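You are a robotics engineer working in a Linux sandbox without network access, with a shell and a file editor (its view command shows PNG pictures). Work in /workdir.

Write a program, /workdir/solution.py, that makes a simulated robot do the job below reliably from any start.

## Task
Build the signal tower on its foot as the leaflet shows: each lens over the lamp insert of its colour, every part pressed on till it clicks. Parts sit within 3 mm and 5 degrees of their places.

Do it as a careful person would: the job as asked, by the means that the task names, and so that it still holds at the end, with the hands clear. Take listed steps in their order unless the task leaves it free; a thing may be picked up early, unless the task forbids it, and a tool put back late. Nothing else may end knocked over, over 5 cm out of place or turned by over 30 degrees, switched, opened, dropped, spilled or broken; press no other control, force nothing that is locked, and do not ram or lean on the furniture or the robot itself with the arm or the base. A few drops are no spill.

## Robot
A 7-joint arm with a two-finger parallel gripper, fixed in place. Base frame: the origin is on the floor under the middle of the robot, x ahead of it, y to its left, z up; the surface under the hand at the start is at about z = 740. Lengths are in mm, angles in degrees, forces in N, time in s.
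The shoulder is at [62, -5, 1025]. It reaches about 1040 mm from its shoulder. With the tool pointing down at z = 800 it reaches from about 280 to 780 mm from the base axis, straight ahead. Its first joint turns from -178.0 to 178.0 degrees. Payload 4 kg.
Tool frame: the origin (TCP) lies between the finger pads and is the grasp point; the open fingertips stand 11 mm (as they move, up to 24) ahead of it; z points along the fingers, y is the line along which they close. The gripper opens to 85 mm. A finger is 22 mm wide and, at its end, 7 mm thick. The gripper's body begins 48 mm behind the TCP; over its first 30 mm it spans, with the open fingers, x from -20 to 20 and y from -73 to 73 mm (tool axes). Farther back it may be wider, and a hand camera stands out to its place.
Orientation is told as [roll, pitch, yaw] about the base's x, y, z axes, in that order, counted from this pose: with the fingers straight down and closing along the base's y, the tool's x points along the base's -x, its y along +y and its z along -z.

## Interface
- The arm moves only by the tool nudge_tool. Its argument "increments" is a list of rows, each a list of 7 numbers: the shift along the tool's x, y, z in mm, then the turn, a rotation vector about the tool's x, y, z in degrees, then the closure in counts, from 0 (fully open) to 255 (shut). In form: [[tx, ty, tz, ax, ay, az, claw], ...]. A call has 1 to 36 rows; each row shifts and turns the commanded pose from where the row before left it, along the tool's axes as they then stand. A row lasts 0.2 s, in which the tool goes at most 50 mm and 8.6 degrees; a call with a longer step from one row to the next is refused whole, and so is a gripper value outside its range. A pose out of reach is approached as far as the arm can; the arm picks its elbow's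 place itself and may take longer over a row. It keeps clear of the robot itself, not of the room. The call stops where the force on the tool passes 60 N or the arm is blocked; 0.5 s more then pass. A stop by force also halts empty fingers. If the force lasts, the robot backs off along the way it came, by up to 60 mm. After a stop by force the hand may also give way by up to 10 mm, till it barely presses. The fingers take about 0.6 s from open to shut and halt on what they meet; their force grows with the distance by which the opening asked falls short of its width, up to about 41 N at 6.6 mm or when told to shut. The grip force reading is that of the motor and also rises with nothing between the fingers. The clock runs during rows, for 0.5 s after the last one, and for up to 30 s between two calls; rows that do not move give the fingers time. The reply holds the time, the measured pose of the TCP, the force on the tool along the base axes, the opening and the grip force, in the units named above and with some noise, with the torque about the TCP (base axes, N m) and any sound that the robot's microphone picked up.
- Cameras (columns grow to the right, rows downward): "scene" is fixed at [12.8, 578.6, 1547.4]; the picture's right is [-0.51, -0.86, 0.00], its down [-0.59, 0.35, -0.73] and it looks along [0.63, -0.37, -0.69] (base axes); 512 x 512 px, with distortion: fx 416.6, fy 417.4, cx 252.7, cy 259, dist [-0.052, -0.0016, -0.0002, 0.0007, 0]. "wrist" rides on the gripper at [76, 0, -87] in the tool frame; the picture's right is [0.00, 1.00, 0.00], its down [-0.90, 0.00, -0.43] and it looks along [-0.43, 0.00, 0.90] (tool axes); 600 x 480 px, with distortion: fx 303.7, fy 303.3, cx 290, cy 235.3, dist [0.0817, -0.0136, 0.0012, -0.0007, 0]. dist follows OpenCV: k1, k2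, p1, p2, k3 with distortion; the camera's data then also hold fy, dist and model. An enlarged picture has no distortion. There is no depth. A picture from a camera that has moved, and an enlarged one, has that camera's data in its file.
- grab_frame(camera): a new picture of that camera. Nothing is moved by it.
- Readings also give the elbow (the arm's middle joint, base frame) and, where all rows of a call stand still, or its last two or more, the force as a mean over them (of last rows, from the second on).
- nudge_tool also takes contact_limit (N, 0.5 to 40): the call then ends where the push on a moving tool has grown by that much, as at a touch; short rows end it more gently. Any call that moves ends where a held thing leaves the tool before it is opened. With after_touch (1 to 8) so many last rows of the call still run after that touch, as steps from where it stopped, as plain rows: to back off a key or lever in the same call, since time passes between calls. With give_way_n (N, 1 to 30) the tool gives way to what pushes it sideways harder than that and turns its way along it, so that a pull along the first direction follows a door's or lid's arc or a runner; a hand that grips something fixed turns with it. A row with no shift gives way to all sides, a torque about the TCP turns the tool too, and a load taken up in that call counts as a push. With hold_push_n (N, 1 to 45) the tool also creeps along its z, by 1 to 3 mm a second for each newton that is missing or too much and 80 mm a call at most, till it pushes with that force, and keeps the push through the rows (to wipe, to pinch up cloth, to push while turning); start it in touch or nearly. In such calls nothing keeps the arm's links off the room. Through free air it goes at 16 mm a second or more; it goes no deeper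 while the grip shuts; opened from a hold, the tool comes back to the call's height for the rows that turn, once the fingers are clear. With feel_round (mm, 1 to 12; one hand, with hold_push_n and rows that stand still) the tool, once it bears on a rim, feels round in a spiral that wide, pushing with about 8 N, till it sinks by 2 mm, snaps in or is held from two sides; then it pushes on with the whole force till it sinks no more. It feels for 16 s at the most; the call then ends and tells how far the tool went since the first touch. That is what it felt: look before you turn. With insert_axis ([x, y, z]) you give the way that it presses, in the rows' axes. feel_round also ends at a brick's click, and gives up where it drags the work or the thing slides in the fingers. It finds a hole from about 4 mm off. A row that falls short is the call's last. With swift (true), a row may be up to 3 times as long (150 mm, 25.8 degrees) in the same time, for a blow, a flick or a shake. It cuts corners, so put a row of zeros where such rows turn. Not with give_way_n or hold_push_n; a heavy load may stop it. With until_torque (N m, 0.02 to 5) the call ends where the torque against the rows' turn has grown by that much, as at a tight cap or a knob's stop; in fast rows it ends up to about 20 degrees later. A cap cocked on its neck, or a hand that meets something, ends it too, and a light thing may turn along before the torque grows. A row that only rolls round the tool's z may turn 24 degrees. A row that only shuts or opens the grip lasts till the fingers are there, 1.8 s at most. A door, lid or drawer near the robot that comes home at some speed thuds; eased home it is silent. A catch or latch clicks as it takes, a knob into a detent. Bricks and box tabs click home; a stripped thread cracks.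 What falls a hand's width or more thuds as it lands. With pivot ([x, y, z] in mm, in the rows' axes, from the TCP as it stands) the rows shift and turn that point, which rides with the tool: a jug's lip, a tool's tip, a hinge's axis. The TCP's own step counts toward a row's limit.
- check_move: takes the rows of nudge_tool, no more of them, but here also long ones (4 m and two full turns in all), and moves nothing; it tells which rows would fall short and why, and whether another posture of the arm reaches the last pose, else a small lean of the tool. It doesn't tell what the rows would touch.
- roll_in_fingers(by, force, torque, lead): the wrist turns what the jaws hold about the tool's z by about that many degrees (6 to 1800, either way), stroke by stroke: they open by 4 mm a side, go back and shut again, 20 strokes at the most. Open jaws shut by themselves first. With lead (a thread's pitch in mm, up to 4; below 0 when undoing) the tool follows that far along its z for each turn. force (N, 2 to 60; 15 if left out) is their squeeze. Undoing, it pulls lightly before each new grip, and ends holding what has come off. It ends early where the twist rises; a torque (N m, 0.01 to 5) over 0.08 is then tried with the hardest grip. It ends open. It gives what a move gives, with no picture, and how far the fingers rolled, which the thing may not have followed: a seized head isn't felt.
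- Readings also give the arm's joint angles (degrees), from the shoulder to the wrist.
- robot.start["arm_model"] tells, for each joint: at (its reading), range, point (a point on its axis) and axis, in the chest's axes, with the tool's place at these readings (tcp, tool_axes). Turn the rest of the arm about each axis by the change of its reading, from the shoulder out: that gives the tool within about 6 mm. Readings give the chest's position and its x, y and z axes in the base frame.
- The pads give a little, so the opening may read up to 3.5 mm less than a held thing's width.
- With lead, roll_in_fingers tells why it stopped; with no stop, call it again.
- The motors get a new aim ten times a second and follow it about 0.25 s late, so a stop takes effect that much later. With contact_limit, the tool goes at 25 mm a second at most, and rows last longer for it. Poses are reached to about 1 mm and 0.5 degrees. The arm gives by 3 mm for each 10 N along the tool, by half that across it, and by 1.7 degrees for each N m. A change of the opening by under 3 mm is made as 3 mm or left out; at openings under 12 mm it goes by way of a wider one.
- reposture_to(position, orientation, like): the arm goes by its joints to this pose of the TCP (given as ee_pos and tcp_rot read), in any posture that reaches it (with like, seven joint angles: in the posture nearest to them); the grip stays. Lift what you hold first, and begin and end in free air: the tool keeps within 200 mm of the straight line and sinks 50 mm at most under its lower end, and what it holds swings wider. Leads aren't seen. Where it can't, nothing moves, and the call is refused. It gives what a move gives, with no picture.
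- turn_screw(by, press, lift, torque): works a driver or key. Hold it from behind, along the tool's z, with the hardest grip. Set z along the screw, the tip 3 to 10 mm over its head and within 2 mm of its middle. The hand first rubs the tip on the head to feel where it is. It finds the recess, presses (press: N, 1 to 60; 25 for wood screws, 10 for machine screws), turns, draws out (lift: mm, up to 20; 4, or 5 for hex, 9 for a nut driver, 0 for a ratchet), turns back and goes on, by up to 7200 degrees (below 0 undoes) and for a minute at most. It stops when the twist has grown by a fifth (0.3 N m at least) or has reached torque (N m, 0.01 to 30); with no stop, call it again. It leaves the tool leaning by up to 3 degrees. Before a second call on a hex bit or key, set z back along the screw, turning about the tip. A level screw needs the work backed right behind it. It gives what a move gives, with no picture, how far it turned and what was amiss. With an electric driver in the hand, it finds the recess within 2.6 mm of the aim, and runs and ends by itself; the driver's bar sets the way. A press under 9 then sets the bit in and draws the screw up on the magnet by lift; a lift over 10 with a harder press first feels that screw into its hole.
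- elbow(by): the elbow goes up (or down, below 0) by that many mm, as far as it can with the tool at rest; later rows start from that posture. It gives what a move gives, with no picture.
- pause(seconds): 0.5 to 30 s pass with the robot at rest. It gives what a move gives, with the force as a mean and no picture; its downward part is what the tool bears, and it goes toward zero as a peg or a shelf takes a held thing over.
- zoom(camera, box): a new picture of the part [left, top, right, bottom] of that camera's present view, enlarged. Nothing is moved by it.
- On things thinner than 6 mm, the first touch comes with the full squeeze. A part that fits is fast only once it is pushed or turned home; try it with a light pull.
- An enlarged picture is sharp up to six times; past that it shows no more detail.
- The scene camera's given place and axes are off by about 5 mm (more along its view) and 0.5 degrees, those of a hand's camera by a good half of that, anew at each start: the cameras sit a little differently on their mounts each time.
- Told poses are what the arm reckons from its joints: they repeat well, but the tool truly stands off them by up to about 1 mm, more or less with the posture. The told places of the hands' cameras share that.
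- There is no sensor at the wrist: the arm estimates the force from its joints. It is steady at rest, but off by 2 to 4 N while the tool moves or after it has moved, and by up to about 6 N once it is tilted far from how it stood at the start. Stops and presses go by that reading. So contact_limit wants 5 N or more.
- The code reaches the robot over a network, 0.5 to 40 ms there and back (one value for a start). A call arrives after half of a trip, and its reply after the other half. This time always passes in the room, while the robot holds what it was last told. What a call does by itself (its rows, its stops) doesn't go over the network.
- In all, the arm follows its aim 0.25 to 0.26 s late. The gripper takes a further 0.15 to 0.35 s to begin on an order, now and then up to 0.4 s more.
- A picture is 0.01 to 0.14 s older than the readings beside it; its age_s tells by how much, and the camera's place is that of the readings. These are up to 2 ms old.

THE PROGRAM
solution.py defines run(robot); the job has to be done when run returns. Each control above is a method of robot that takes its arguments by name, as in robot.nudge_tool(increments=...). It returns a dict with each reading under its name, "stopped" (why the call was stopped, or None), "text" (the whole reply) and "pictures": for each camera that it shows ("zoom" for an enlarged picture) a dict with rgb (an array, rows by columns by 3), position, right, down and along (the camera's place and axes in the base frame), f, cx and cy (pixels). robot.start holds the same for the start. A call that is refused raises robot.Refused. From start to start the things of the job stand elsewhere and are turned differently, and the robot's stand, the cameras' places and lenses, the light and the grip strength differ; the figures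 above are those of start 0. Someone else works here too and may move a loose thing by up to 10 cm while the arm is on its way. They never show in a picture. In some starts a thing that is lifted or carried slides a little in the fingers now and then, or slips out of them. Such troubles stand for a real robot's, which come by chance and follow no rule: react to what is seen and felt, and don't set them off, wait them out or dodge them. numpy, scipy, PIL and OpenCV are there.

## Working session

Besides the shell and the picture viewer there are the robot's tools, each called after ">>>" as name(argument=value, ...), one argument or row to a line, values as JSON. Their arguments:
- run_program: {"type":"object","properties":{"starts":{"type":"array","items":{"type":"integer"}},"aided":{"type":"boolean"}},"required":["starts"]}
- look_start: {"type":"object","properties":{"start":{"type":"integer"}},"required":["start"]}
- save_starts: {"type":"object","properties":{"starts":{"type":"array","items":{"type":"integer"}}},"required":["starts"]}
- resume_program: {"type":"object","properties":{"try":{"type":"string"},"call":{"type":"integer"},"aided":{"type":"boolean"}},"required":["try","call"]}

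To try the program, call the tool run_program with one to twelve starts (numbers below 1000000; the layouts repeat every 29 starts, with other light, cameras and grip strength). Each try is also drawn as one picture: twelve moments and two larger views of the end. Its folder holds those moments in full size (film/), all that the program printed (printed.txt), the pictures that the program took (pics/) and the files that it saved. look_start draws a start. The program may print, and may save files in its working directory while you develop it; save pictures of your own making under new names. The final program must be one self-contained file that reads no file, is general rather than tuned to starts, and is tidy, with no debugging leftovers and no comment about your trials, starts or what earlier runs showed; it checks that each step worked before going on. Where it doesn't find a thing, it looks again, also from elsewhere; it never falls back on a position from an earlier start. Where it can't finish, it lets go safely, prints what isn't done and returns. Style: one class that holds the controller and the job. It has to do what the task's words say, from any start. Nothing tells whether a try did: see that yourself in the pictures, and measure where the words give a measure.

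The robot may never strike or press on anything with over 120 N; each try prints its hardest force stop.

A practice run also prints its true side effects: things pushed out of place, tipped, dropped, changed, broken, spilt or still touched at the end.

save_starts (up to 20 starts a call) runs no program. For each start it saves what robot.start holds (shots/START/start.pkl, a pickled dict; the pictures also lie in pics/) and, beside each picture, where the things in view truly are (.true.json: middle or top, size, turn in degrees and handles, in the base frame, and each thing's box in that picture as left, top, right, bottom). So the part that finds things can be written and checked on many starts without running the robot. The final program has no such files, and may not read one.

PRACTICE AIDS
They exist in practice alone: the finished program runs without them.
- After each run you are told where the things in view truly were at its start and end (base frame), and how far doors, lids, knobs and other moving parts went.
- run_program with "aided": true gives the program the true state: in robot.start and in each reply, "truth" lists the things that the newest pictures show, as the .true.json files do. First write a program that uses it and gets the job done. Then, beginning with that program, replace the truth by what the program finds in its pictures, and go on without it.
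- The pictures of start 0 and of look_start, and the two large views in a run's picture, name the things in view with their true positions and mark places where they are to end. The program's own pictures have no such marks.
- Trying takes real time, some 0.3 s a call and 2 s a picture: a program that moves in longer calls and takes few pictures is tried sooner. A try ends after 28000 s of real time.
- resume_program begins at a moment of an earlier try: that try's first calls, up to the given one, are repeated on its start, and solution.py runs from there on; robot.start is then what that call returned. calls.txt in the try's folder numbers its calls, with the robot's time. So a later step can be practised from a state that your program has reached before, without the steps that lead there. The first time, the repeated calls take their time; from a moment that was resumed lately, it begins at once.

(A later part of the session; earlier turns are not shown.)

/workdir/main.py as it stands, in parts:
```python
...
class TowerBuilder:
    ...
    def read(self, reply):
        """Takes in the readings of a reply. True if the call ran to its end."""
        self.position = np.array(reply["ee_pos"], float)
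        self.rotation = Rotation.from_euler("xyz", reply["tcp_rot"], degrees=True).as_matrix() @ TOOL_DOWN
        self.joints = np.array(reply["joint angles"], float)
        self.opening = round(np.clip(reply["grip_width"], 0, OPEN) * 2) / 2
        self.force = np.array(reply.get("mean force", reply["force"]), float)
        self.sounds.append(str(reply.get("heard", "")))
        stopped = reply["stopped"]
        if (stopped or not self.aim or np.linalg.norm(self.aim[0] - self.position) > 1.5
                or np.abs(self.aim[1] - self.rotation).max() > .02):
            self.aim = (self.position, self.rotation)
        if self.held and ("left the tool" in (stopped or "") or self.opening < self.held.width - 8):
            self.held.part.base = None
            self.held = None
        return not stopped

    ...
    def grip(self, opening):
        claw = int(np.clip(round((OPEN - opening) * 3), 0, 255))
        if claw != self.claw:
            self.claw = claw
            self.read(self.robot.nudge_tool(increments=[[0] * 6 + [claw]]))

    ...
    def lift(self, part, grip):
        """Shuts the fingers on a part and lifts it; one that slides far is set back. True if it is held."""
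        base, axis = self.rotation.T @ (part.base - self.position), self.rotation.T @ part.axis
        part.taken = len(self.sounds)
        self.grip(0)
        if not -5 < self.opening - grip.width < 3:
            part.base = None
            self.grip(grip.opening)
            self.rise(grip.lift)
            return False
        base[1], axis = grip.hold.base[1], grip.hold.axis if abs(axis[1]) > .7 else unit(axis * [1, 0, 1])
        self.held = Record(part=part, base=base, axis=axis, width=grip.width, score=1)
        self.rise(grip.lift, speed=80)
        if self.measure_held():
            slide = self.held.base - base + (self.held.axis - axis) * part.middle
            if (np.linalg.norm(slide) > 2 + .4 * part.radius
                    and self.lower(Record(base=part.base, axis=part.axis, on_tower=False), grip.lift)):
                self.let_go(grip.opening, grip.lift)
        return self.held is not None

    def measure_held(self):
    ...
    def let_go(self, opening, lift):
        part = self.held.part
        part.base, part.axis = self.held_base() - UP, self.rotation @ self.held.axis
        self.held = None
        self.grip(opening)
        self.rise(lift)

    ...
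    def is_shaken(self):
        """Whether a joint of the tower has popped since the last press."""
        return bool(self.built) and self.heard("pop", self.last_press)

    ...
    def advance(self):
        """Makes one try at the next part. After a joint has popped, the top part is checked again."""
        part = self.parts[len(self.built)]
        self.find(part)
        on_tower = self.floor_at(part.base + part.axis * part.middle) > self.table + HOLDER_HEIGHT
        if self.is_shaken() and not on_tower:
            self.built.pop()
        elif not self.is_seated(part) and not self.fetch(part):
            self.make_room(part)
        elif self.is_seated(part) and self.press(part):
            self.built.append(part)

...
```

View /workdir/runs/044_start151/film.png

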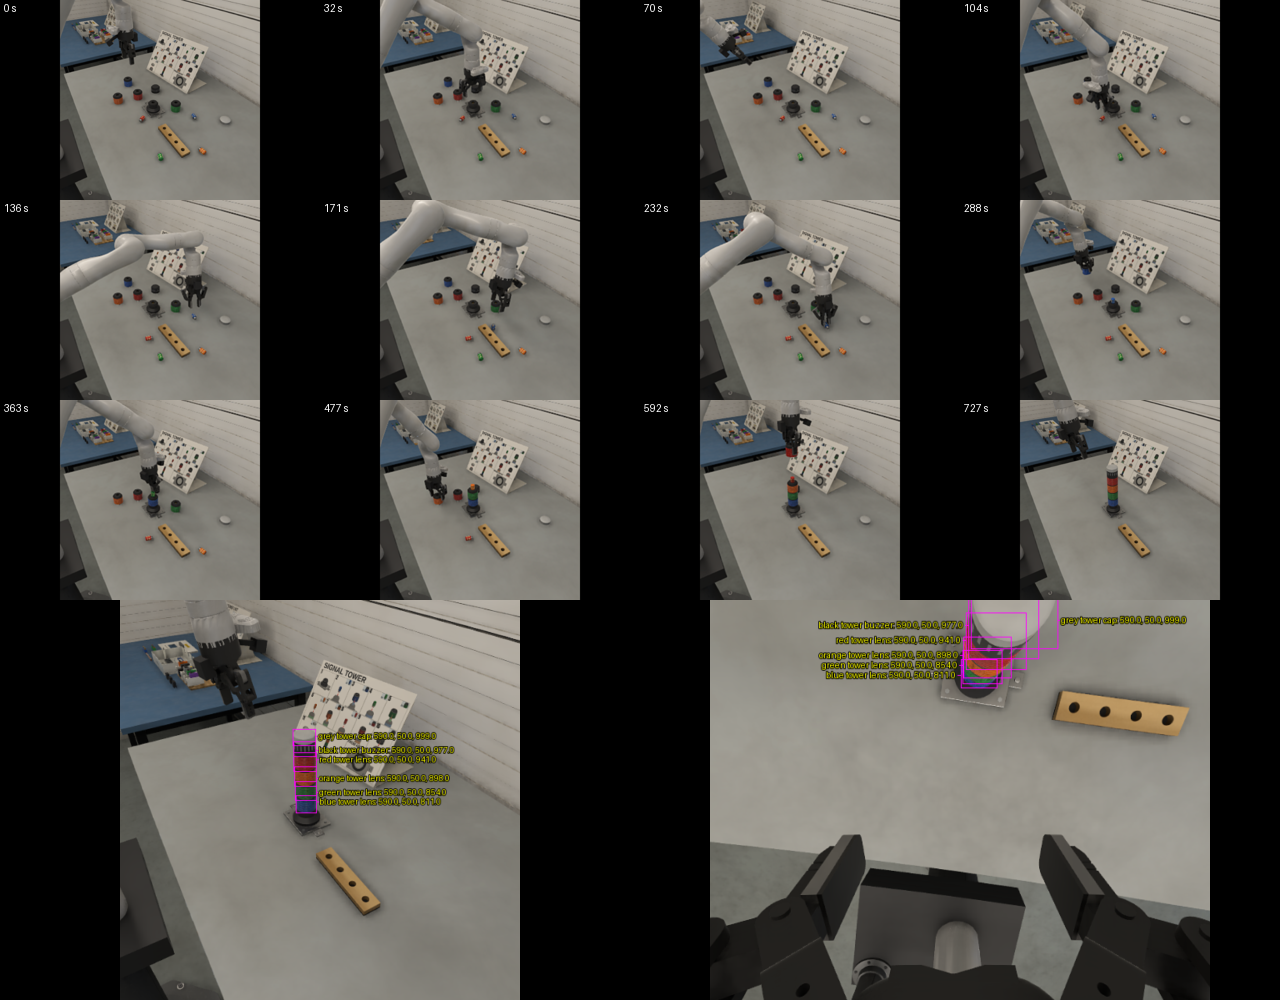

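```bash
cd /workdir && ls runs/044_start151 runs/044_start151/film && head -20 runs/044_start151/calls.txt && cat runs/044_start151/printed.txt
```

```text
runs/044_start151:
calls.txt
film
film.png
pics
printed.txt
solution.py

runs/044_start151/film:
00_0s.png
01_32s.png
02_70s.png
03_104s.png
04_136s.png
05_171s.png
06_232s.png
07_288s.png
08_363s.png
09_477s.png
10_592s.png
11_727s.png
1 8.1 s reposture_to
2 8.1 s grab_frame
3 11.4 s reposture_to
4 11.4 s grab_frame
5 16.3 s reposture_to
6 16.3 s grab_frame
7 22.5 s reposture_to
8 22.6 s zoom
9 32.4 s reposture_to
10 32.4 s zoom
11 36.0 s reposture_to
12 36.0 s zoom
13 43.4 s reposture_to
14 43.4 s zoom
15 47.6 s reposture_to
16 48.7 s nudge_tool
17 48.7 s zoom
18 50.4 s nudge_tool
19 56.8 s reposture_to
20 58.0 s nudge_tool
The tower is built; every part has clicked home.
```

```bash
cd /workdir && cut -d' ' -f4- runs/044_start151/calls.txt | sort | uniq -c; ls runs/044_start151/pics | head; ls runs/044_start151/pics | wc -l; cat runs/044_start151/pics/$(ls runs/044_start151/pics | grep json | sed -n 5p); cat hook.py | head -80; cat dev.py | head -40
```

```text
     29 grab_frame
    265 nudge_tool
     64 reposture_to
    126 zoom
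000_scene.json
000_scene.png
000_wrist.json
000_wrist.png
003_wrist.json
003_wrist.png
005_wrist.json
005_wrist.png
008_wrist.json
008_wrist.png
314
{"position": [441.9, 331.2, 1196.0], "right": [0.5967, -0.8025, 0.0032], "down": [-0.7754, -0.5776, -0.2552], "along": [0.2066, 0.1498, -0.9668], "f": 303.7, "cx": 290.0, "cy": 235.3, "fy": 303.3, "dist": [0.0817, -0.0136, 0.0012, -0.0007, 0], "model": "radial", "age_s": 0.039}# logging harness
import traceback, base64, os
np.set_printoptions(precision=1,suppress=True,linewidth=250)
LOG=open('log.txt','w'); ST=Record(t=0,n=0,truth={},pic=0,depth=0,b=None)
def log(*a): print(f'[{ST.n} {ST.t:.0f}]'+' '*ST.depth,*a,file=LOG,flush=True)
def tkey(name): w=name.split(); return w[0]+' '+w[-1]
def note_truth(r):
    for x in r.get('truth') or []:
        if isinstance(x,dict) and 'name' in x: ST.truth[tkey(x['name'])]=(ST.n,x)
class Spy:
    def __init__(s,r): s.r=r; s.start=r.start; s.Refused=r.Refused; note_truth(r.start)
    def __getattr__(s,name):
        def call(**kw):
            try: r=getattr(s.r,name)(**kw)
            except s.r.Refused as e: log('  REFUSED',name,np.round(kw.get('like',0)),str(e)[:80]); raise
            ST.k=getattr(ST,'k',0)+(name in('zoom','grab_frame')); ST.n+=1; ST.t=r.get('time_s',ST.t); note_truth(r); ST.last=r
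            if name=='reposture_to': log('  .repost',np.round(kw['like']),'dq',np.abs(np.array(r['joint angles'])-kw['like']).max().round(0),'err',np.array(r['ee_pos'])-kw['position'],r.get('heard') or '',r['stopped'] or '')
            if name=='nudge_tool':
                inc=np.array(kw['increments']); e=np.array(r['ee_pos'])-ST.b.aim[0]
                if r.get('heard') or r['stopped'] or np.linalg.norm(e)>1.5 or not inc[:,:6].any():
                    log('  .nudge',len(inc),'at',np.array(r['ee_pos']),'err',e,'F',r.get('mean force',r['force']),'w',r['grip_width'],('HEARD '+str(r['heard'])) if r.get('heard') else '',(r['stopped'] or '')[:70])
            return r
        return call
def terr(part,base,axis):
    t=ST.truth.get(part.name)
    if not t or base is None or ST.n-t[0]>1: return ''
    m=t[1]['centre']
    return f'TERR {base+axis*part.height/2-np.array(m)}'
def wrap(name,fmt=None,pre=None):
    f=getattr(TowerBuilder,name)
    def g(self,*a,**k):
        if pre: log(name,pre(self,*a,**k))
        t=time.process_time(); ST.depth+=bool(pre)
        try: r=f(self,*a,**k)
        finally: ST.depth-=bool(pre)
        if fmt:
            try: s=fmt(self,r,*a,**k)
            except Exception as e: s=f'HOOK {e!r}'
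            if s is not None: log(name,'->',s,f'cpu{time.process_time()-t:.1f}' if time.process_time()-t>1.5 else '')
        return r
    setattr(TowerBuilder,name,g)
def lean(axis): return round(np.degrees(np.arctan2(axis[0],-axis[2])),1)
def f_fit(self,r,view,seg,guesses,shifts,turns=None,others=()):
    ST.fit=r
    if not view.dist.any() and SAVE:
        ST.pic+=1; im=overlay(self,view,[(seg,r.base,r.axis)]); cv2.putText(im,f'{ST.n} {r.score:.2f} {r.seen:.2f}',(5,25),0,.8,(0,255,255),2)
        cv2.imwrite(f'f{ST.n:04d}.jpg',im)
        import sys; fr=sys._getframe(2); tag=fr.f_code.co_name if fr.f_code.co_name!='fit_resting' else 'inspect'
        with open('fits.pkl','ab') as fh: pickle.dump(dict(k=ST.k,n=ST.n,tag=tag,state={k:getattr(self,k) for k in('position','rotation','opening','mount_shift','mount_turn','white','joints')},seg=seg,guesses=guesses,shifts=shifts,turns=[(turns or (lambda a:[]))(a) for b,a in guesses],others=others,result=r,truth=ST.last.get('truth')),fh)
def f_scan(self,r,*a,**k):
    if SAVE:
        v=ST.whole; im=overlay(self,v,[(p.segments,p.base,p.axis) for p in self.loose()+[self.foot] if p.base is not None])
        if self.leaflet: outline_of(self,v,im,self.leaflet_distance,z=740)
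        if self.holder: outline_of(self,v,im,block(*self.holder,760),z=756)
        if self.plate_yaw is not None: outline_of(self,v,im,block(self.foot.base,self.plate_yaw,55,45,760),z=748)
        cv2.imwrite(f's{ST.n:04d}.jpg',im)
    return 'unknown: '+','.join(p.name for p in self.loose()+[self.foot] if p.base is None)
def f_look(self,r,at=None,radius=0):
    if at is None: ST.whole=r
    if 'ee_pos' in ST.last and np.linalg.norm(np.array(ST.last['ee_pos'])-self.position)>.35: return f'drift {np.array(ST.last["ee_pos"])-self.position}'
def fs(): return f'sc {ST.fit.score:.2f}/{ST.fit.seen:.2f}'
def pose(o): return f'pos {o.position} tilt {angle_between(o.rotation[:,2],-UP):.0f} q {o.joints.round()} cost {o.cost:.0f} open {o.opening}' if o else None
SAVE=True
wrap('fit',f_fit); wrap('scan',f_scan); wrap('look',f_look)
wrap('inspect',lambda s,r,p,*a,**k:f'{p.name} {fs()} {ST.fit.base} {ST.fit.axis.round(2).tolist()} {terr(p,p.base,p.axis)}')
wrap('calibrate',lambda s,r:f'foot {s.foot.base} shift {s.mount_shift} turn {np.degrees(s.mount_turn).round(2).tolist()} plate {s.plate_yaw} leaflet {s.leaflet} holder {s.holder}')
wrap('prepare',lambda s,r:' '.join(f'\n    {p.name} {p.base} {p.axis}' for p in s.parts))
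wrap('plan_grip',lambda s,r,p,g:f'{p.name} {pose(r)}'+(f' lean {lean(r.hold.axis)} base {r.hold.base} y {r.hold.axis[1]:.0f}' if r else ''))
wrap('measure_held',lambda s,r:f'{fs()} base {s.held.base} lean {lean(s.held.axis)} y {np.degrees(s.held.axis[1]):.1f} {terr(s.held.part,s.held_base(),s.rotation@s.held.axis)}' if r else 'LOST')
wrap('tower_offset',lambda s,r,*a:f'{fs()} {r}')
wrap('travel',lambda s,r,p,R,q,*a:None if r else f'FAILED {p} {q.round()}')
wrap('pick',lambda s,r,*a:r,lambda s,p,g:p.name)
wrap('put',None,lambda s,g:'')
wrap('lower',lambda s,r,g,*a:f'{r} '+(f'{s.held_base()-g.base}' if s.held else 'LOST'),lambda s,g,l,m=0:f'{g.base} tower {g.on_tower} tilt {angle_between(s.rotation[:,2],-UP):.0f} q {s.joints.round()}')
wrap('press',lambda s,r,p,*a:f'{r} {fs()} {ST.fit.base-s.seat(p)} tilt {angle_between(ST.fit.axis,UP):.1f}',lambda s,p,*a:p.name)
wrap('push',None,lambda s,f,g,till_click:f'{f} {till_click} give {s.give().round(2).tolist()} F0 {s.force} tilt {angle_between(s.rotation[:,2],-UP):.0f}')
def snapshot(s):
    p=s.parts[len(s.built)]
    if STOP and len(s.built)>=STOP: raise RuntimeError('dev stop')
    d={k:v for k,v in vars(s).items() if k not in('robot','last_view','paper','clear_foot','prepare')}
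# development helpers (not part of the final program)
import json, glob, time, pickle
def dload(f):
    p=json.load(open(f.replace('.png','.json')))
    for k in ['position','right','down','along','dist']:
        if k in p: p[k]=np.array(p[k])
    p['rgb']=cv2.imread(f)[...,::-1].copy(); return p
def overlay(b,view,solids,k=1,gamma=.7):
    im=cv2.resize((255*(view.rgb/255.)**gamma).astype(np.uint8)[...,::-1],None,fx=k,fy=k,interpolation=cv2.INTER_CUBIC).copy()
    for seg,base,axis in solids:
        e=b.edges(view,seg,base,axis,())
        for (u,v),f in zip((e.pixels+.5)*k-.5,e.faint): cv2.circle(im,(int(round(u*16)),int(round(v*16))),16,(255,0,255) if f else (255,255,0),-1,cv2.LINE_AA,4)
    return im
def outline_of(b,view,im,fn,k=1,z=None):
    px=np.mgrid[0:view.size[1]:2,0:view.size[0]:2][::-1].reshape(2,-1).T.astype(float)
    d=fn(b.on_level(view,px,z)).reshape(-1,(view.size[0]+1)//2)
    for c in cv2.findContours((d<.01).astype(np.uint8),cv2.RETR_LIST,cv2.CHAIN_APPROX_NONE)[0]: cv2.polylines(im,[c*2*k],True,(0,0,255),1)
_vo=TowerBuilder.view_of
def _view_of(self,picture):
    v=_vo(self,picture); v.rgb=picture['rgb']; self.last_view=v; return v
TowerBuilder.view_of=_view_of
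```

```bash
cd /workdir && python - <<'E'
from PIL import Image
import glob
fs=sorted(glob.glob('runs/044_start*/film/11_*.png'))
print(len(fs), Image.open(fs[0]).size)
W=420
m=Image.new('RGB',(4*W,3*W))
for i,f in enumerate(fs):
    m.paste(Image.open(f).convert('RGB').resize((W,W)),((i%4)*W,(i//4)*W))
m.save('tmp/ends044.png')
E
```

```text
12 (640, 400)
```

```bash
cd /workdir && python - <<'E'
from PIL import Image
import glob
fs=sorted(glob.glob('runs/044_start*/film/11_*.png'))
m=Image.new('RGB',(4*400,3*400))
for i,f in enumerate(fs):
    m.paste(Image.open(f).convert('RGB').crop((120,0,520,400)),((i%4)*400,(i//4)*400))
m.save('tmp/ends044.png')
E
```

```text
(no output)
```

View /workdir/tmp/ends044.png

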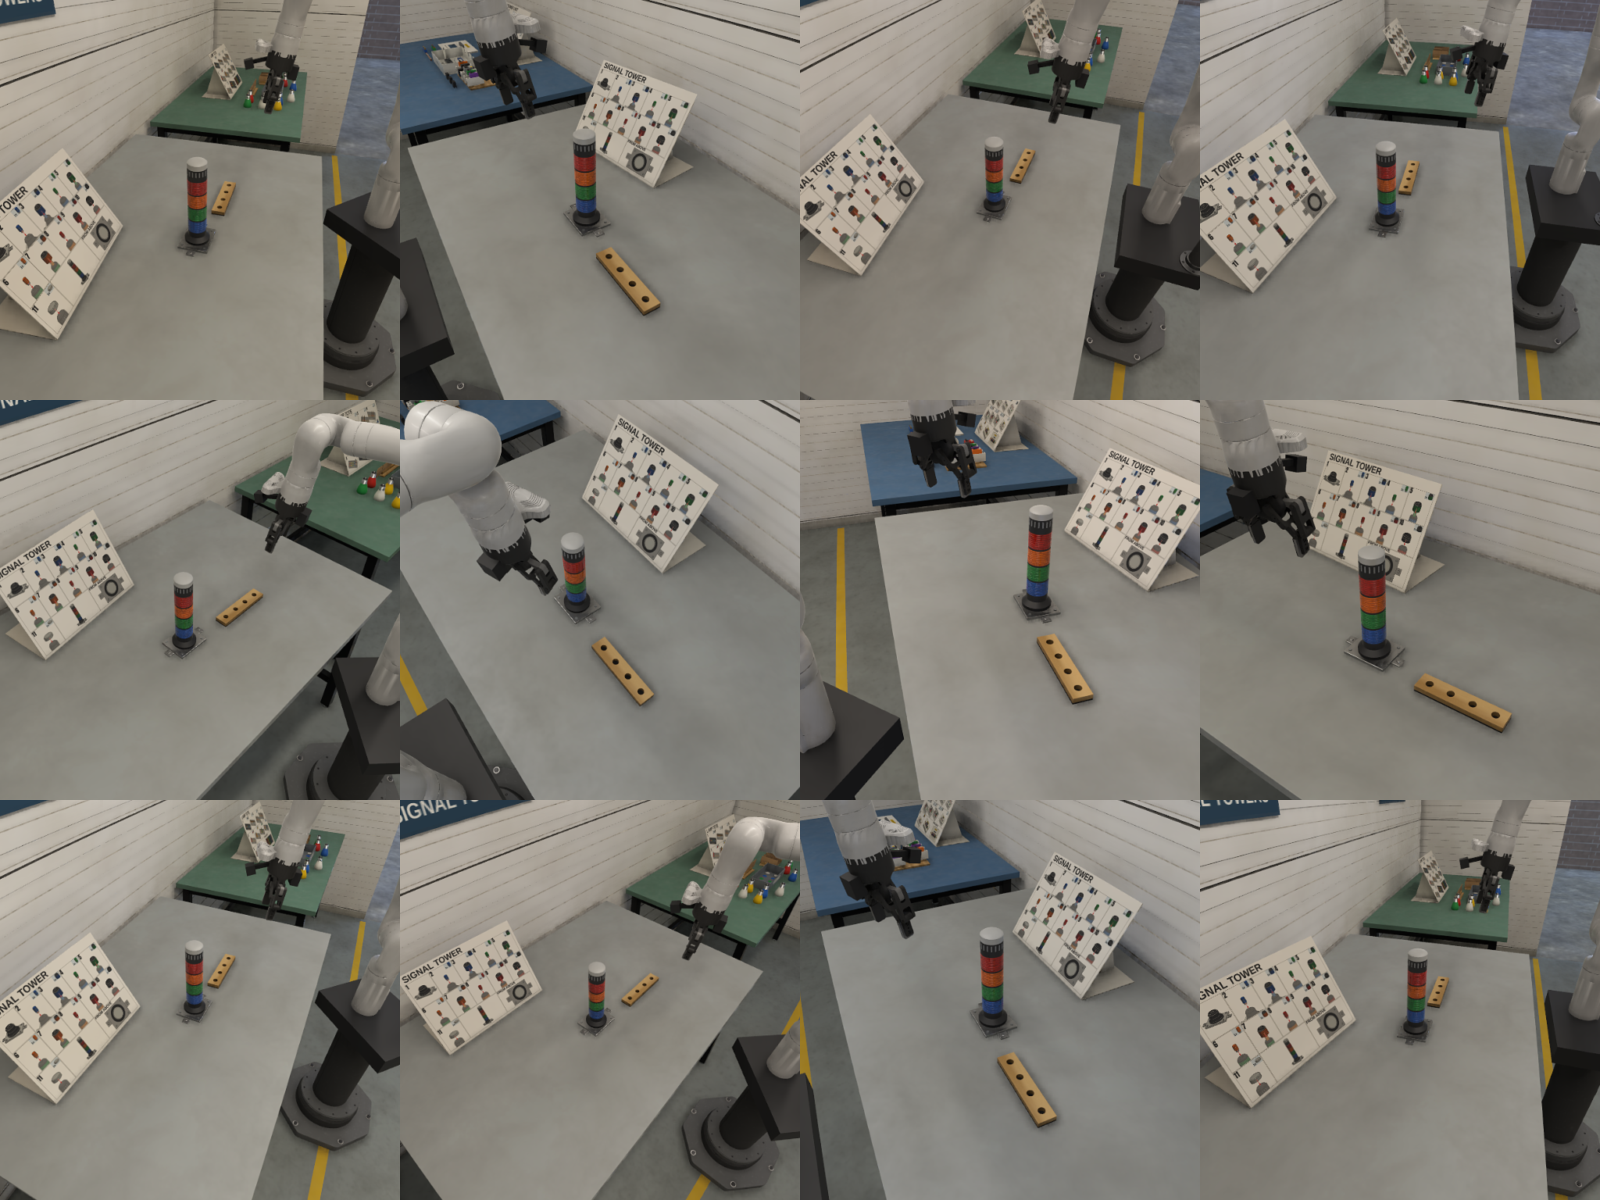

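```bash
cd /workdir && python - <<'E'
s=open('main.py').read()
def rep(a,b):
    global s
    assert s.count(a)==1,(s.count(a),a)
    s=s.replace(a,b)
rep('''self.held.width - 8):
            self.held.part.base = None
''','''self.held.width - 8):
            print(f"The {self.held.part.name} slipped out of the fingers.")
            self.held.part.base = None
''')
rep('''on_tower=False), grip.lift)):
                self.let_go(grip.opening, grip.lift)
''','''on_tower=False), grip.lift)):
                print(f"The {part.name} slid in the fingers and is set back.")
                self.let_go(grip.opening, grip.lift)
''')
rep('''        if self.is_shaken() and not on_tower:
            self.built.pop()
''','''        if self.is_shaken() and not on_tower:
            print(f"A joint has popped; the {self.built[-1].name} is pressed again.")
            self.built.pop()
''')
open('main.py','w').write(s)
E
awk 'length>120' main.py; cp main.py solution.py; python -c "import ast;ast.parse(open('solution.py').read())"; diff tmp/main_v5.py solution.py
```

```text
261a262
>             print(f"The {self.held.part.name} slipped out of the fingers.")
1178a1180
>                 print(f"The {part.name} slid in the fingers and is set back.")
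1396a1399
>             print(f"A joint has popped; the {self.built[-1].name} is pressed again.")
```

>>> run_program(
  starts=[162,163,164,165,166,167,168,169,170,171,172,173],
  aided=false,
)

```text
start 162: the program ran to its end; ended at 670 s after 447 calls; force stops 0; side effects: none; picture: runs/045_start162/film.png
truly, at the start (base frame, mm): blue lamp insert middle [476.0, -49.0, 750.0], turned -146.0 degrees; blue tower lens middle [604.0, 242.0, 765.0], turned 83.0 degrees; green lamp insert middle [630.0, 51.0, 758.0], turned 168.0 degrees; green tower lens middle [693.0, 419.0, 765.0], turned -125.0 degrees; orange lamp insert middle [697.0, -122.0, 750.0], turned 7.0 degrees; orange tower lens middle [685.0, 217.0, 765.0], turned 172.0 degrees; red lamp insert middle [707.0, 70.0, 750.0], turned -4.0 degrees; red tower lens middle [477.0, 46.0, 765.0], turned 63.0 degrees; black tower buzzer middle [765.0, 102.0, 758.0], turned -94.0 degrees; grey tower cap middle [801.0, -95.0, 749.0], turned 44.0 degrees
truly, at the end (base frame, mm): blue tower lens middle [640.0, 100.0, 811.0], turned 86.0 degrees; green tower lens middle [640.0, 100.0, 854.0], turned -143.0 degrees; orange tower lens middle [640.0, 100.0, 897.0], turned 173.0 degrees; red tower lens middle [640.0, 100.0, 940.0], turned 79.0 degrees; black tower buzzer middle [640.0, 100.0, 977.0], turned -93.0 degrees; grey tower cap middle [640.0, 100.0, 999.0], turned 59.0 degrees
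The tower is built; every part has clicked home.

start 163: the program ran to its end; ended at 598 s after 398 calls; force stops 0; side effects: none; picture: runs/045_start163/film.png
truly, at the start (base frame, mm): blue lamp insert middle [273.0, -323.0, 750.0], turned 143.0 degrees; blue tower lens middle [726.0, -299.0, 765.0], turned 87.0 degrees; green lamp insert middle [254.0, -403.0, 750.0], turned 46.0 degrees; green tower lens middle [727.0, 37.0, 765.0], turned -29.0 degrees; orange lamp insert middle [392.0, -179.0, 750.0], turned -159.0 degrees; orange tower lens middle [894.0, -38.0, 765.0], turned -152.0 degrees; red lamp insert middle [588.0, -381.0, 750.0], turned 53.0 degrees; red tower lens middle [871.0, -216.0, 765.0], turned 53.0 degrees; black tower buzzer middle [487.0, -158.0, 758.0], turned -122.0 degrees; grey tower cap middle [662.0, -411.0, 749.0], turned 121.0 degrees; insert holder middle [403.0, -389.0, 748.0], turned -135.0 degrees
truly, at the end (base frame, mm): blue tower lens middle [594.0, -240.0, 811.0], turned 88.0 degrees; green tower lens middle [594.0, -240.0, 854.0], turned -59.0 degrees; orange tower lens middle [594.0, -240.0, 898.0], turned -136.0 degrees; red tower lens middle [594.0, -240.0, 941.0], turned 8.0 degrees; black tower buzzer middle [594.0, -240.0, 977.0], turned -152.0 degrees; grey tower cap middle [594.0, -240.0, 999.0], turned 123.0 degrees; insert holder middle [403.0, -389.0, 748.0], turned -135.0 degrees
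The tower is built; every part has clicked home.

start 164: the program ran to its end; ended at 653 s after 450 calls; force stops 0; side effects: none; picture: runs/045_start164/film.png
truly, at the start (base frame, mm): blue lamp insert middle [428.0, -117.0, 750.0], turned -137.0 degrees; blue tower lens middle [627.0, 234.0, 765.0], turned 148.0 degrees; green lamp insert middle [775.0, 140.0, 750.0], turned -161.0 degrees; green tower lens middle [540.0, 17.0, 765.0], turned 179.0 degrees; orange lamp insert middle [472.0, 15.0, 750.0], turned 158.0 degrees; orange tower lens middle [580.0, 121.0, 765.0], turned -178.0 degrees; red lamp insert middle [820.0, -52.0, 750.0], turned -2.0 degrees; red tower lens middle [698.0, 149.0, 765.0], turned -92.0 degrees; black tower buzzer middle [685.0, -167.0, 758.0], turned 22.0 degrees; grey tower cap middle [749.0, -430.0, 749.0], turned -60.0 degrees; insert holder middle [610.0, -240.0, 748.0], turned -90.0 degrees
truly, at the end (base frame, mm): blue tower lens middle [640.0, 0.0, 811.0], turned 113.0 degrees; green tower lens middle [640.0, 0.0, 854.0], turned 165.0 degrees; orange tower lens middle [640.0, 0.0, 898.0], turned 165.0 degrees; red tower lens middle [640.0, 0.0, 941.0], turned -104.0 degrees; black tower buzzer middle [640.0, 0.0, 977.0], turned 37.0 degrees; grey tower cap middle [640.0, 0.0, 999.0], turned -34.0 degrees; insert holder middle [610.0, -240.0, 748.0], turned -90.0 degrees
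The tower is built; every part has clicked home.

start 165: the program ran to its end; ended at 579 s after 391 calls; force stops 0; side effects: none; picture: runs/045_start165/film.png
truly, at the start (base frame, mm): blue lamp insert middle [699.0, -80.0, 750.0], turned 57.0 degrees; blue tower lens middle [741.0, 433.0, 765.0], turned -71.0 degrees; green lamp insert middle [603.0, -105.0, 750.0], turned -43.0 degrees; green tower lens middle [490.0, 224.0, 765.0], turned -161.0 degrees; orange lamp insert middle [457.0, -171.0, 750.0], turned -23.0 degrees; orange tower lens middle [701.0, 252.0, 765.0], turned 107.0 degrees; red lamp insert middle [724.0, 175.0, 750.0], turned 41.0 degrees; red tower lens middle [353.0, 247.0, 765.0], turned 33.0 degrees; black tower buzzer middle [740.0, 78.0, 758.0], turned -91.0 degrees; grey tower cap middle [475.0, 37.0, 749.0], turned -105.0 degrees; insert holder middle [563.0, -85.0, 748.0], turned -94.0 degrees
truly, at the end (base frame, mm): blue tower lens middle [590.0, 150.0, 811.0], turned -58.0 degrees; green tower lens middle [590.0, 150.0, 854.0], turned 166.0 degrees; orange tower lens middle [590.0, 150.0, 898.0], turned 108.0 degrees; red tower lens middle [590.0, 150.0, 941.0], turned 1.0 degrees; black tower buzzer middle [590.0, 150.0, 977.0], turned -76.0 degrees; grey tower cap middle [590.0, 150.0, 999.0], turned -89.0 degrees; insert holder middle [563.0, -85.0, 748.0], turned -94.0 degrees
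The tower is built; every part has clicked home.

start 166: the program ran to its end; ended at 586 s after 396 calls; force stops 0; side effects: none; picture: runs/045_start166/film.png
truly, at the start (base frame, mm): blue lamp insert middle [520.0, -79.0, 750.0], turned 133.0 degrees; blue tower lens middle [864.0, 67.0, 765.0], turned -151.0 degrees; green lamp insert middle [669.0, -285.0, 750.0], turned 114.0 degrees; green tower lens middle [703.0, 69.0, 765.0], turned -4.0 degrees; orange lamp insert middle [469.0, -222.0, 750.0], turned -129.0 degrees; orange tower lens middle [764.0, -235.0, 765.0], turned -161.0 degrees; red lamp insert middle [694.0, -51.0, 750.0], turned -72.0 degrees; red tower lens middle [764.0, -95.0, 765.0], turned 108.0 degrees; black tower buzzer middle [441.0, -514.0, 758.0], turned 31.0 degrees; grey tower cap middle [366.0, -283.0, 749.0], turned 68.0 degrees
truly, at the end (base frame, mm): blue tower lens middle [665.0, -170.0, 811.0], turned -164.0 degrees; green tower lens middle [665.0, -170.0, 854.0], turned -19.0 degrees; orange tower lens middle [665.0, -170.0, 898.0], turned -151.0 degrees; red tower lens middle [665.0, -170.0, 941.0], turned 105.0 degrees; black tower buzzer middle [665.0, -170.0, 977.0], turned 76.0 degrees; grey tower cap middle [665.0, -170.0, 999.0], turned 144.0 degrees; insert holder middle [474.0, -318.0, 748.0], turned -135.0 degrees
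The tower is built; every part has clicked home.

start 167: the program ran to its end; ended at 628 s after 409 calls; force stops 0; side effects: none; picture: runs/045_start167/film.png
truly, at the start (base frame, mm): blue lamp insert middle [645.0, -6.0, 750.0], turned -129.0 degrees; blue tower lens middle [711.0, 281.0, 765.0], turned -67.0 degrees; green lamp insert middle [776.0, 48.0, 750.0], turned -71.0 degrees; green tower lens middle [731.0, 150.0, 765.0], turned 29.0 degrees; orange lamp insert middle [456.0, -21.0, 750.0], turned -88.0 degrees; orange tower lens middle [715.0, 374.0, 765.0], turned 100.0 degrees; red lamp insert middle [501.0, 170.0, 750.0], turned 111.0 degrees; red tower lens middle [445.0, 332.0, 765.0], turned 42.0 degrees; black tower buzzer middle [594.0, 232.0, 758.0], turned -5.0 degrees; grey tower cap middle [517.0, 71.0, 749.0], turned -125.0 degrees
truly, at the end (base frame, mm): blue tower lens middle [640.0, 100.0, 811.0], turned -85.0 degrees; green tower lens middle [640.0, 100.0, 854.0], turned 31.0 degrees; orange tower lens middle [640.0, 100.0, 898.0], turned 84.0 degrees; red tower lens middle [640.0, 100.0, 941.0], turned 13.0 degrees; black tower buzzer middle [640.0, 100.0, 977.0], turned -21.0 degrees; grey tower cap middle [640.0, 100.0, 999.0], turned -80.0 degrees
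The tower is built; every part has clicked home.

start 168: the program ran to its end; ended at 620 s after 410 calls; force stops 0; side effects: none; picture: runs/045_start168/film.png
truly, at the start (base frame, mm): blue lamp insert middle [614.0, 204.0, 750.0], turned 59.0 degrees; blue tower lens middle [719.0, 633.0, 765.0], turned 178.0 degrees; green lamp insert middle [736.0, -95.0, 750.0], turned -74.0 degrees; green tower lens middle [730.0, 423.0, 765.0], turned 110.0 degrees; orange lamp insert middle [534.0, 181.0, 750.0], turned 126.0 degrees; orange tower lens middle [532.0, 487.0, 765.0], turned 87.0 degrees; red lamp insert middle [599.0, 164.0, 750.0], turned 87.0 degrees; red tower lens middle [622.0, 354.0, 765.0], turned -168.0 degrees; black tower buzzer middle [752.0, 6.0, 758.0], turned 64.0 degrees; grey tower cap middle [804.0, 314.0, 749.0], turned -24.0 degrees; insert holder middle [660.0, 10.0, 748.0], turned -90.0 degrees
truly, at the end (base frame, mm): blue tower lens middle [690.0, 250.0, 811.0], turned -138.0 degrees; green tower lens middle [690.0, 250.0, 854.0], turned 95.0 degrees; orange tower lens middle [690.0, 250.0, 897.0], turned 62.0 degrees; red tower lens middle [690.0, 250.0, 940.0], turned -179.0 degrees; black tower buzzer middle [690.0, 250.0, 977.0], turned 80.0 degrees; grey tower cap middle [690.0, 250.0, 998.0], turned 5.0 degrees; insert holder middle [660.0, 10.0, 748.0], turned -90.0 degrees
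The tower is built; every part has clicked home.

start 169: the program ran to its end; ended at 701 s after 460 calls; force stops 0; side effects: none; picture: runs/045_start169/film.png
truly, at the start (base frame, mm): blue lamp insert middle [667.0, -292.0, 750.0], turned -170.0 degrees; blue tower lens middle [552.0, 114.0, 765.0], turned 115.0 degrees; green lamp insert middle [385.0, -226.0, 750.0], turned 98.0 degrees; green tower lens middle [426.0, 7.0, 765.0], turned 58.0 degrees; orange lamp insert middle [785.0, -137.0, 750.0], turned 179.0 degrees; orange tower lens middle [742.0, -64.0, 765.0], turned 83.0 degrees; red lamp insert middle [471.0, -247.0, 750.0], turned -102.0 degrees; red tower lens middle [424.0, -92.0, 765.0], turned 15.0 degrees; black tower buzzer middle [541.0, -139.0, 758.0], turned 81.0 degrees; grey tower cap middle [640.0, -162.0, 749.0], turned -128.0 degrees; insert holder middle [560.0, -290.0, 748.0], turned -90.0 degrees
truly, at the end (base frame, mm): blue tower lens middle [590.0, -50.0, 811.0], turned 99.0 degrees; green tower lens middle [590.0, -50.0, 854.0], turned 58.0 degrees; orange tower lens middle [590.0, -50.0, 898.0], turned 81.0 degrees; red tower lens middle [590.0, -50.0, 941.0], turned 31.0 degrees; black tower buzzer middle [590.0, -50.0, 977.0], turned 126.0 degrees; grey tower cap middle [590.0, -50.0, 999.0], turned -99.0 degrees; insert holder middle [560.0, -290.0, 748.0], turned -90.0 degrees
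The tower is built; every part has clicked home.

start 170: the program ran to its end; ended at 587 s after 403 calls; force stops 0; side effects: none; picture: runs/045_start170/film.png
truly, at the start (base frame, mm): blue lamp insert middle [580.0, -332.0, 750.0], turned -121.0 degrees; blue tower lens middle [849.0, -39.0, 765.0], turned -163.0 degrees; green lamp insert middle [796.0, -133.0, 750.0], turned 110.0 degrees; green tower lens middle [601.0, -101.0, 765.0], turned -157.0 degrees; orange lamp insert middle [266.0, -352.0, 750.0], turned -46.0 degrees; orange tower lens middle [706.0, -351.0, 765.0], turned -155.0 degrees; red lamp insert middle [635.0, -405.0, 750.0], turned -3.0 degrees; red tower lens middle [643.0, -16.0, 765.0], turned 46.0 degrees; black tower buzzer middle [510.0, -169.0, 758.0], turned -77.0 degrees; grey tower cap middle [545.0, -426.0, 749.0], turned 27.0 degrees; insert holder middle [403.0, -389.0, 748.0], turned -135.0 degrees
truly, at the end (base frame, mm): blue tower lens middle [594.0, -240.0, 811.0], turned -178.0 degrees; green tower lens middle [594.0, -240.0, 854.0], turned -171.0 degrees; orange tower lens middle [594.0, -240.0, 898.0], turned -156.0 degrees; red tower lens middle [594.0, -240.0, 941.0], turned 12.0 degrees; black tower buzzer middle [594.0, -240.0, 977.0], turned -123.0 degrees; grey tower cap middle [594.0, -240.0, 999.0], turned 43.0 degrees; insert holder middle [403.0, -389.0, 748.0], turned -135.0 degrees
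The tower is built; every part has clicked home.

start 171: the program ran to its end; ended at 579 s after 398 calls; force stops 0; side effects: none; picture: runs/045_start171/film.png
truly, at the start (base frame, mm): blue lamp insert middle [415.0, -221.0, 750.0], turned -41.0 degrees; blue tower lens middle [644.0, -359.0, 765.0], turned -116.0 degrees; green lamp insert middle [438.0, -536.0, 750.0], turned -27.0 degrees; green tower lens middle [725.0, 86.0, 765.0], turned -169.0 degrees; orange lamp insert middle [477.0, -415.0, 750.0], turned 2.0 degrees; orange tower lens middle [819.0, -64.0, 765.0], turned 131.0 degrees; red lamp insert middle [598.0, -450.0, 750.0], turned -26.0 degrees; red tower lens middle [682.0, -67.0, 765.0], turned -123.0 degrees; black tower buzzer middle [551.0, -123.0, 758.0], turned 165.0 degrees; grey tower cap middle [349.0, -540.0, 749.0], turned -146.0 degrees; insert holder middle [438.0, -353.0, 748.0], turned -135.0 degrees
truly, at the end (base frame, mm): blue tower lens middle [629.0, -205.0, 811.0], turned -98.0 degrees; green tower lens middle [629.0, -205.0, 854.0], turned 158.0 degrees; orange tower lens middle [629.0, -205.0, 898.0], turned 116.0 degrees; red tower lens middle [629.0, -205.0, 941.0], turned -120.0 degrees; black tower buzzer middle [629.0, -205.0, 977.0], turned 135.0 degrees; grey tower cap middle [629.0, -205.0, 999.0], turned -101.0 degrees; insert holder middle [438.0, -353.0, 748.0], turned -135.0 degrees
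The tower is built; every part has clicked home.

start 172: the program ran to its end; ended at 637 s after 423 calls; force stops 0; side effects: none; picture: runs/045_start172/film.png
truly, at the start (base frame, mm): blue lamp insert middle [243.0, -673.0, 750.0], turned -117.0 degrees; blue tower lens middle [341.0, -794.0, 765.0], turned -88.0 degrees; green lamp insert middle [-9.0, -632.0, 750.0], turned 116.0 degrees; green tower lens middle [472.0, -492.0, 765.0], turned -161.0 degrees; orange lamp insert middle [7.0, -470.0, 750.0], turned -70.0 degrees; orange tower lens middle [502.0, -753.0, 765.0], turned -67.0 degrees; red lamp insert middle [316.0, -686.0, 750.0], turned -36.0 degrees; red tower lens middle [505.0, -636.0, 765.0], turned -99.0 degrees; black tower buzzer middle [92.0, -654.0, 758.0], turned -169.0 degrees; grey tower cap middle [214.0, -491.0, 749.0], turned 3.0 degrees; insert holder middle [60.0, -560.0, 748.0], turned -180.0 degrees
truly, at the end (base frame, mm): blue tower lens middle [300.0, -590.0, 811.0], turned -118.0 degrees; green tower lens middle [300.0, -590.0, 854.0], turned 170.0 degrees; orange tower lens middle [300.0, -590.0, 898.0], turned -97.0 degrees; red tower lens middle [300.0, -590.0, 941.0], turned -117.0 degrees; black tower buzzer middle [300.0, -590.0, 977.0], turned -152.0 degrees; grey tower cap middle [300.0, -590.0, 999.0], turned 4.0 degrees; insert holder middle [60.0, -560.0, 748.0], turned -180.0 degrees
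The tower is built; every part has clicked home.

start 173: the program ran to its end; ended at 624 s after 414 calls; force stops 0; side effects: none; picture: runs/045_start173/film.png
truly, at the start (base frame, mm): blue lamp insert middle [221.0, -430.0, 750.0], turned -132.0 degrees; blue tower lens middle [550.0, -700.0, 765.0], turned 76.0 degrees; green lamp insert middle [155.0, -595.0, 750.0], turned 98.0 degrees; green tower lens middle [303.0, -735.0, 765.0], turned -41.0 degrees; orange lamp insert middle [151.0, -483.0, 750.0], turned -159.0 degrees; orange tower lens middle [511.0, -539.0, 765.0], turned 103.0 degrees; red lamp insert middle [232.0, -683.0, 750.0], turned 90.0 degrees; red tower lens middle [404.0, -729.0, 765.0], turned 147.0 degrees; black tower buzzer middle [306.0, -509.0, 758.0], turned 21.0 degrees; grey tower cap middle [21.0, -434.0, 749.0], turned 49.0 degrees
truly, at the end (base frame, mm): blue tower lens middle [250.0, -590.0, 811.0], turned 135.0 degrees; green tower lens middle [250.0, -590.0, 854.0], turned -41.0 degrees; orange tower lens middle [250.0, -590.0, 898.0], turned 72.0 degrees; red tower lens middle [250.0, -590.0, 941.0], turned 131.0 degrees; black tower buzzer middle [250.0, -590.0, 977.0], turned 7.0 degrees; grey tower cap middle [250.0, -590.0, 999.0], turned 65.0 degrees; insert holder middle [10.0, -560.0, 748.0], turned -180.0 degrees
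The tower is built; every part has clicked home.
```

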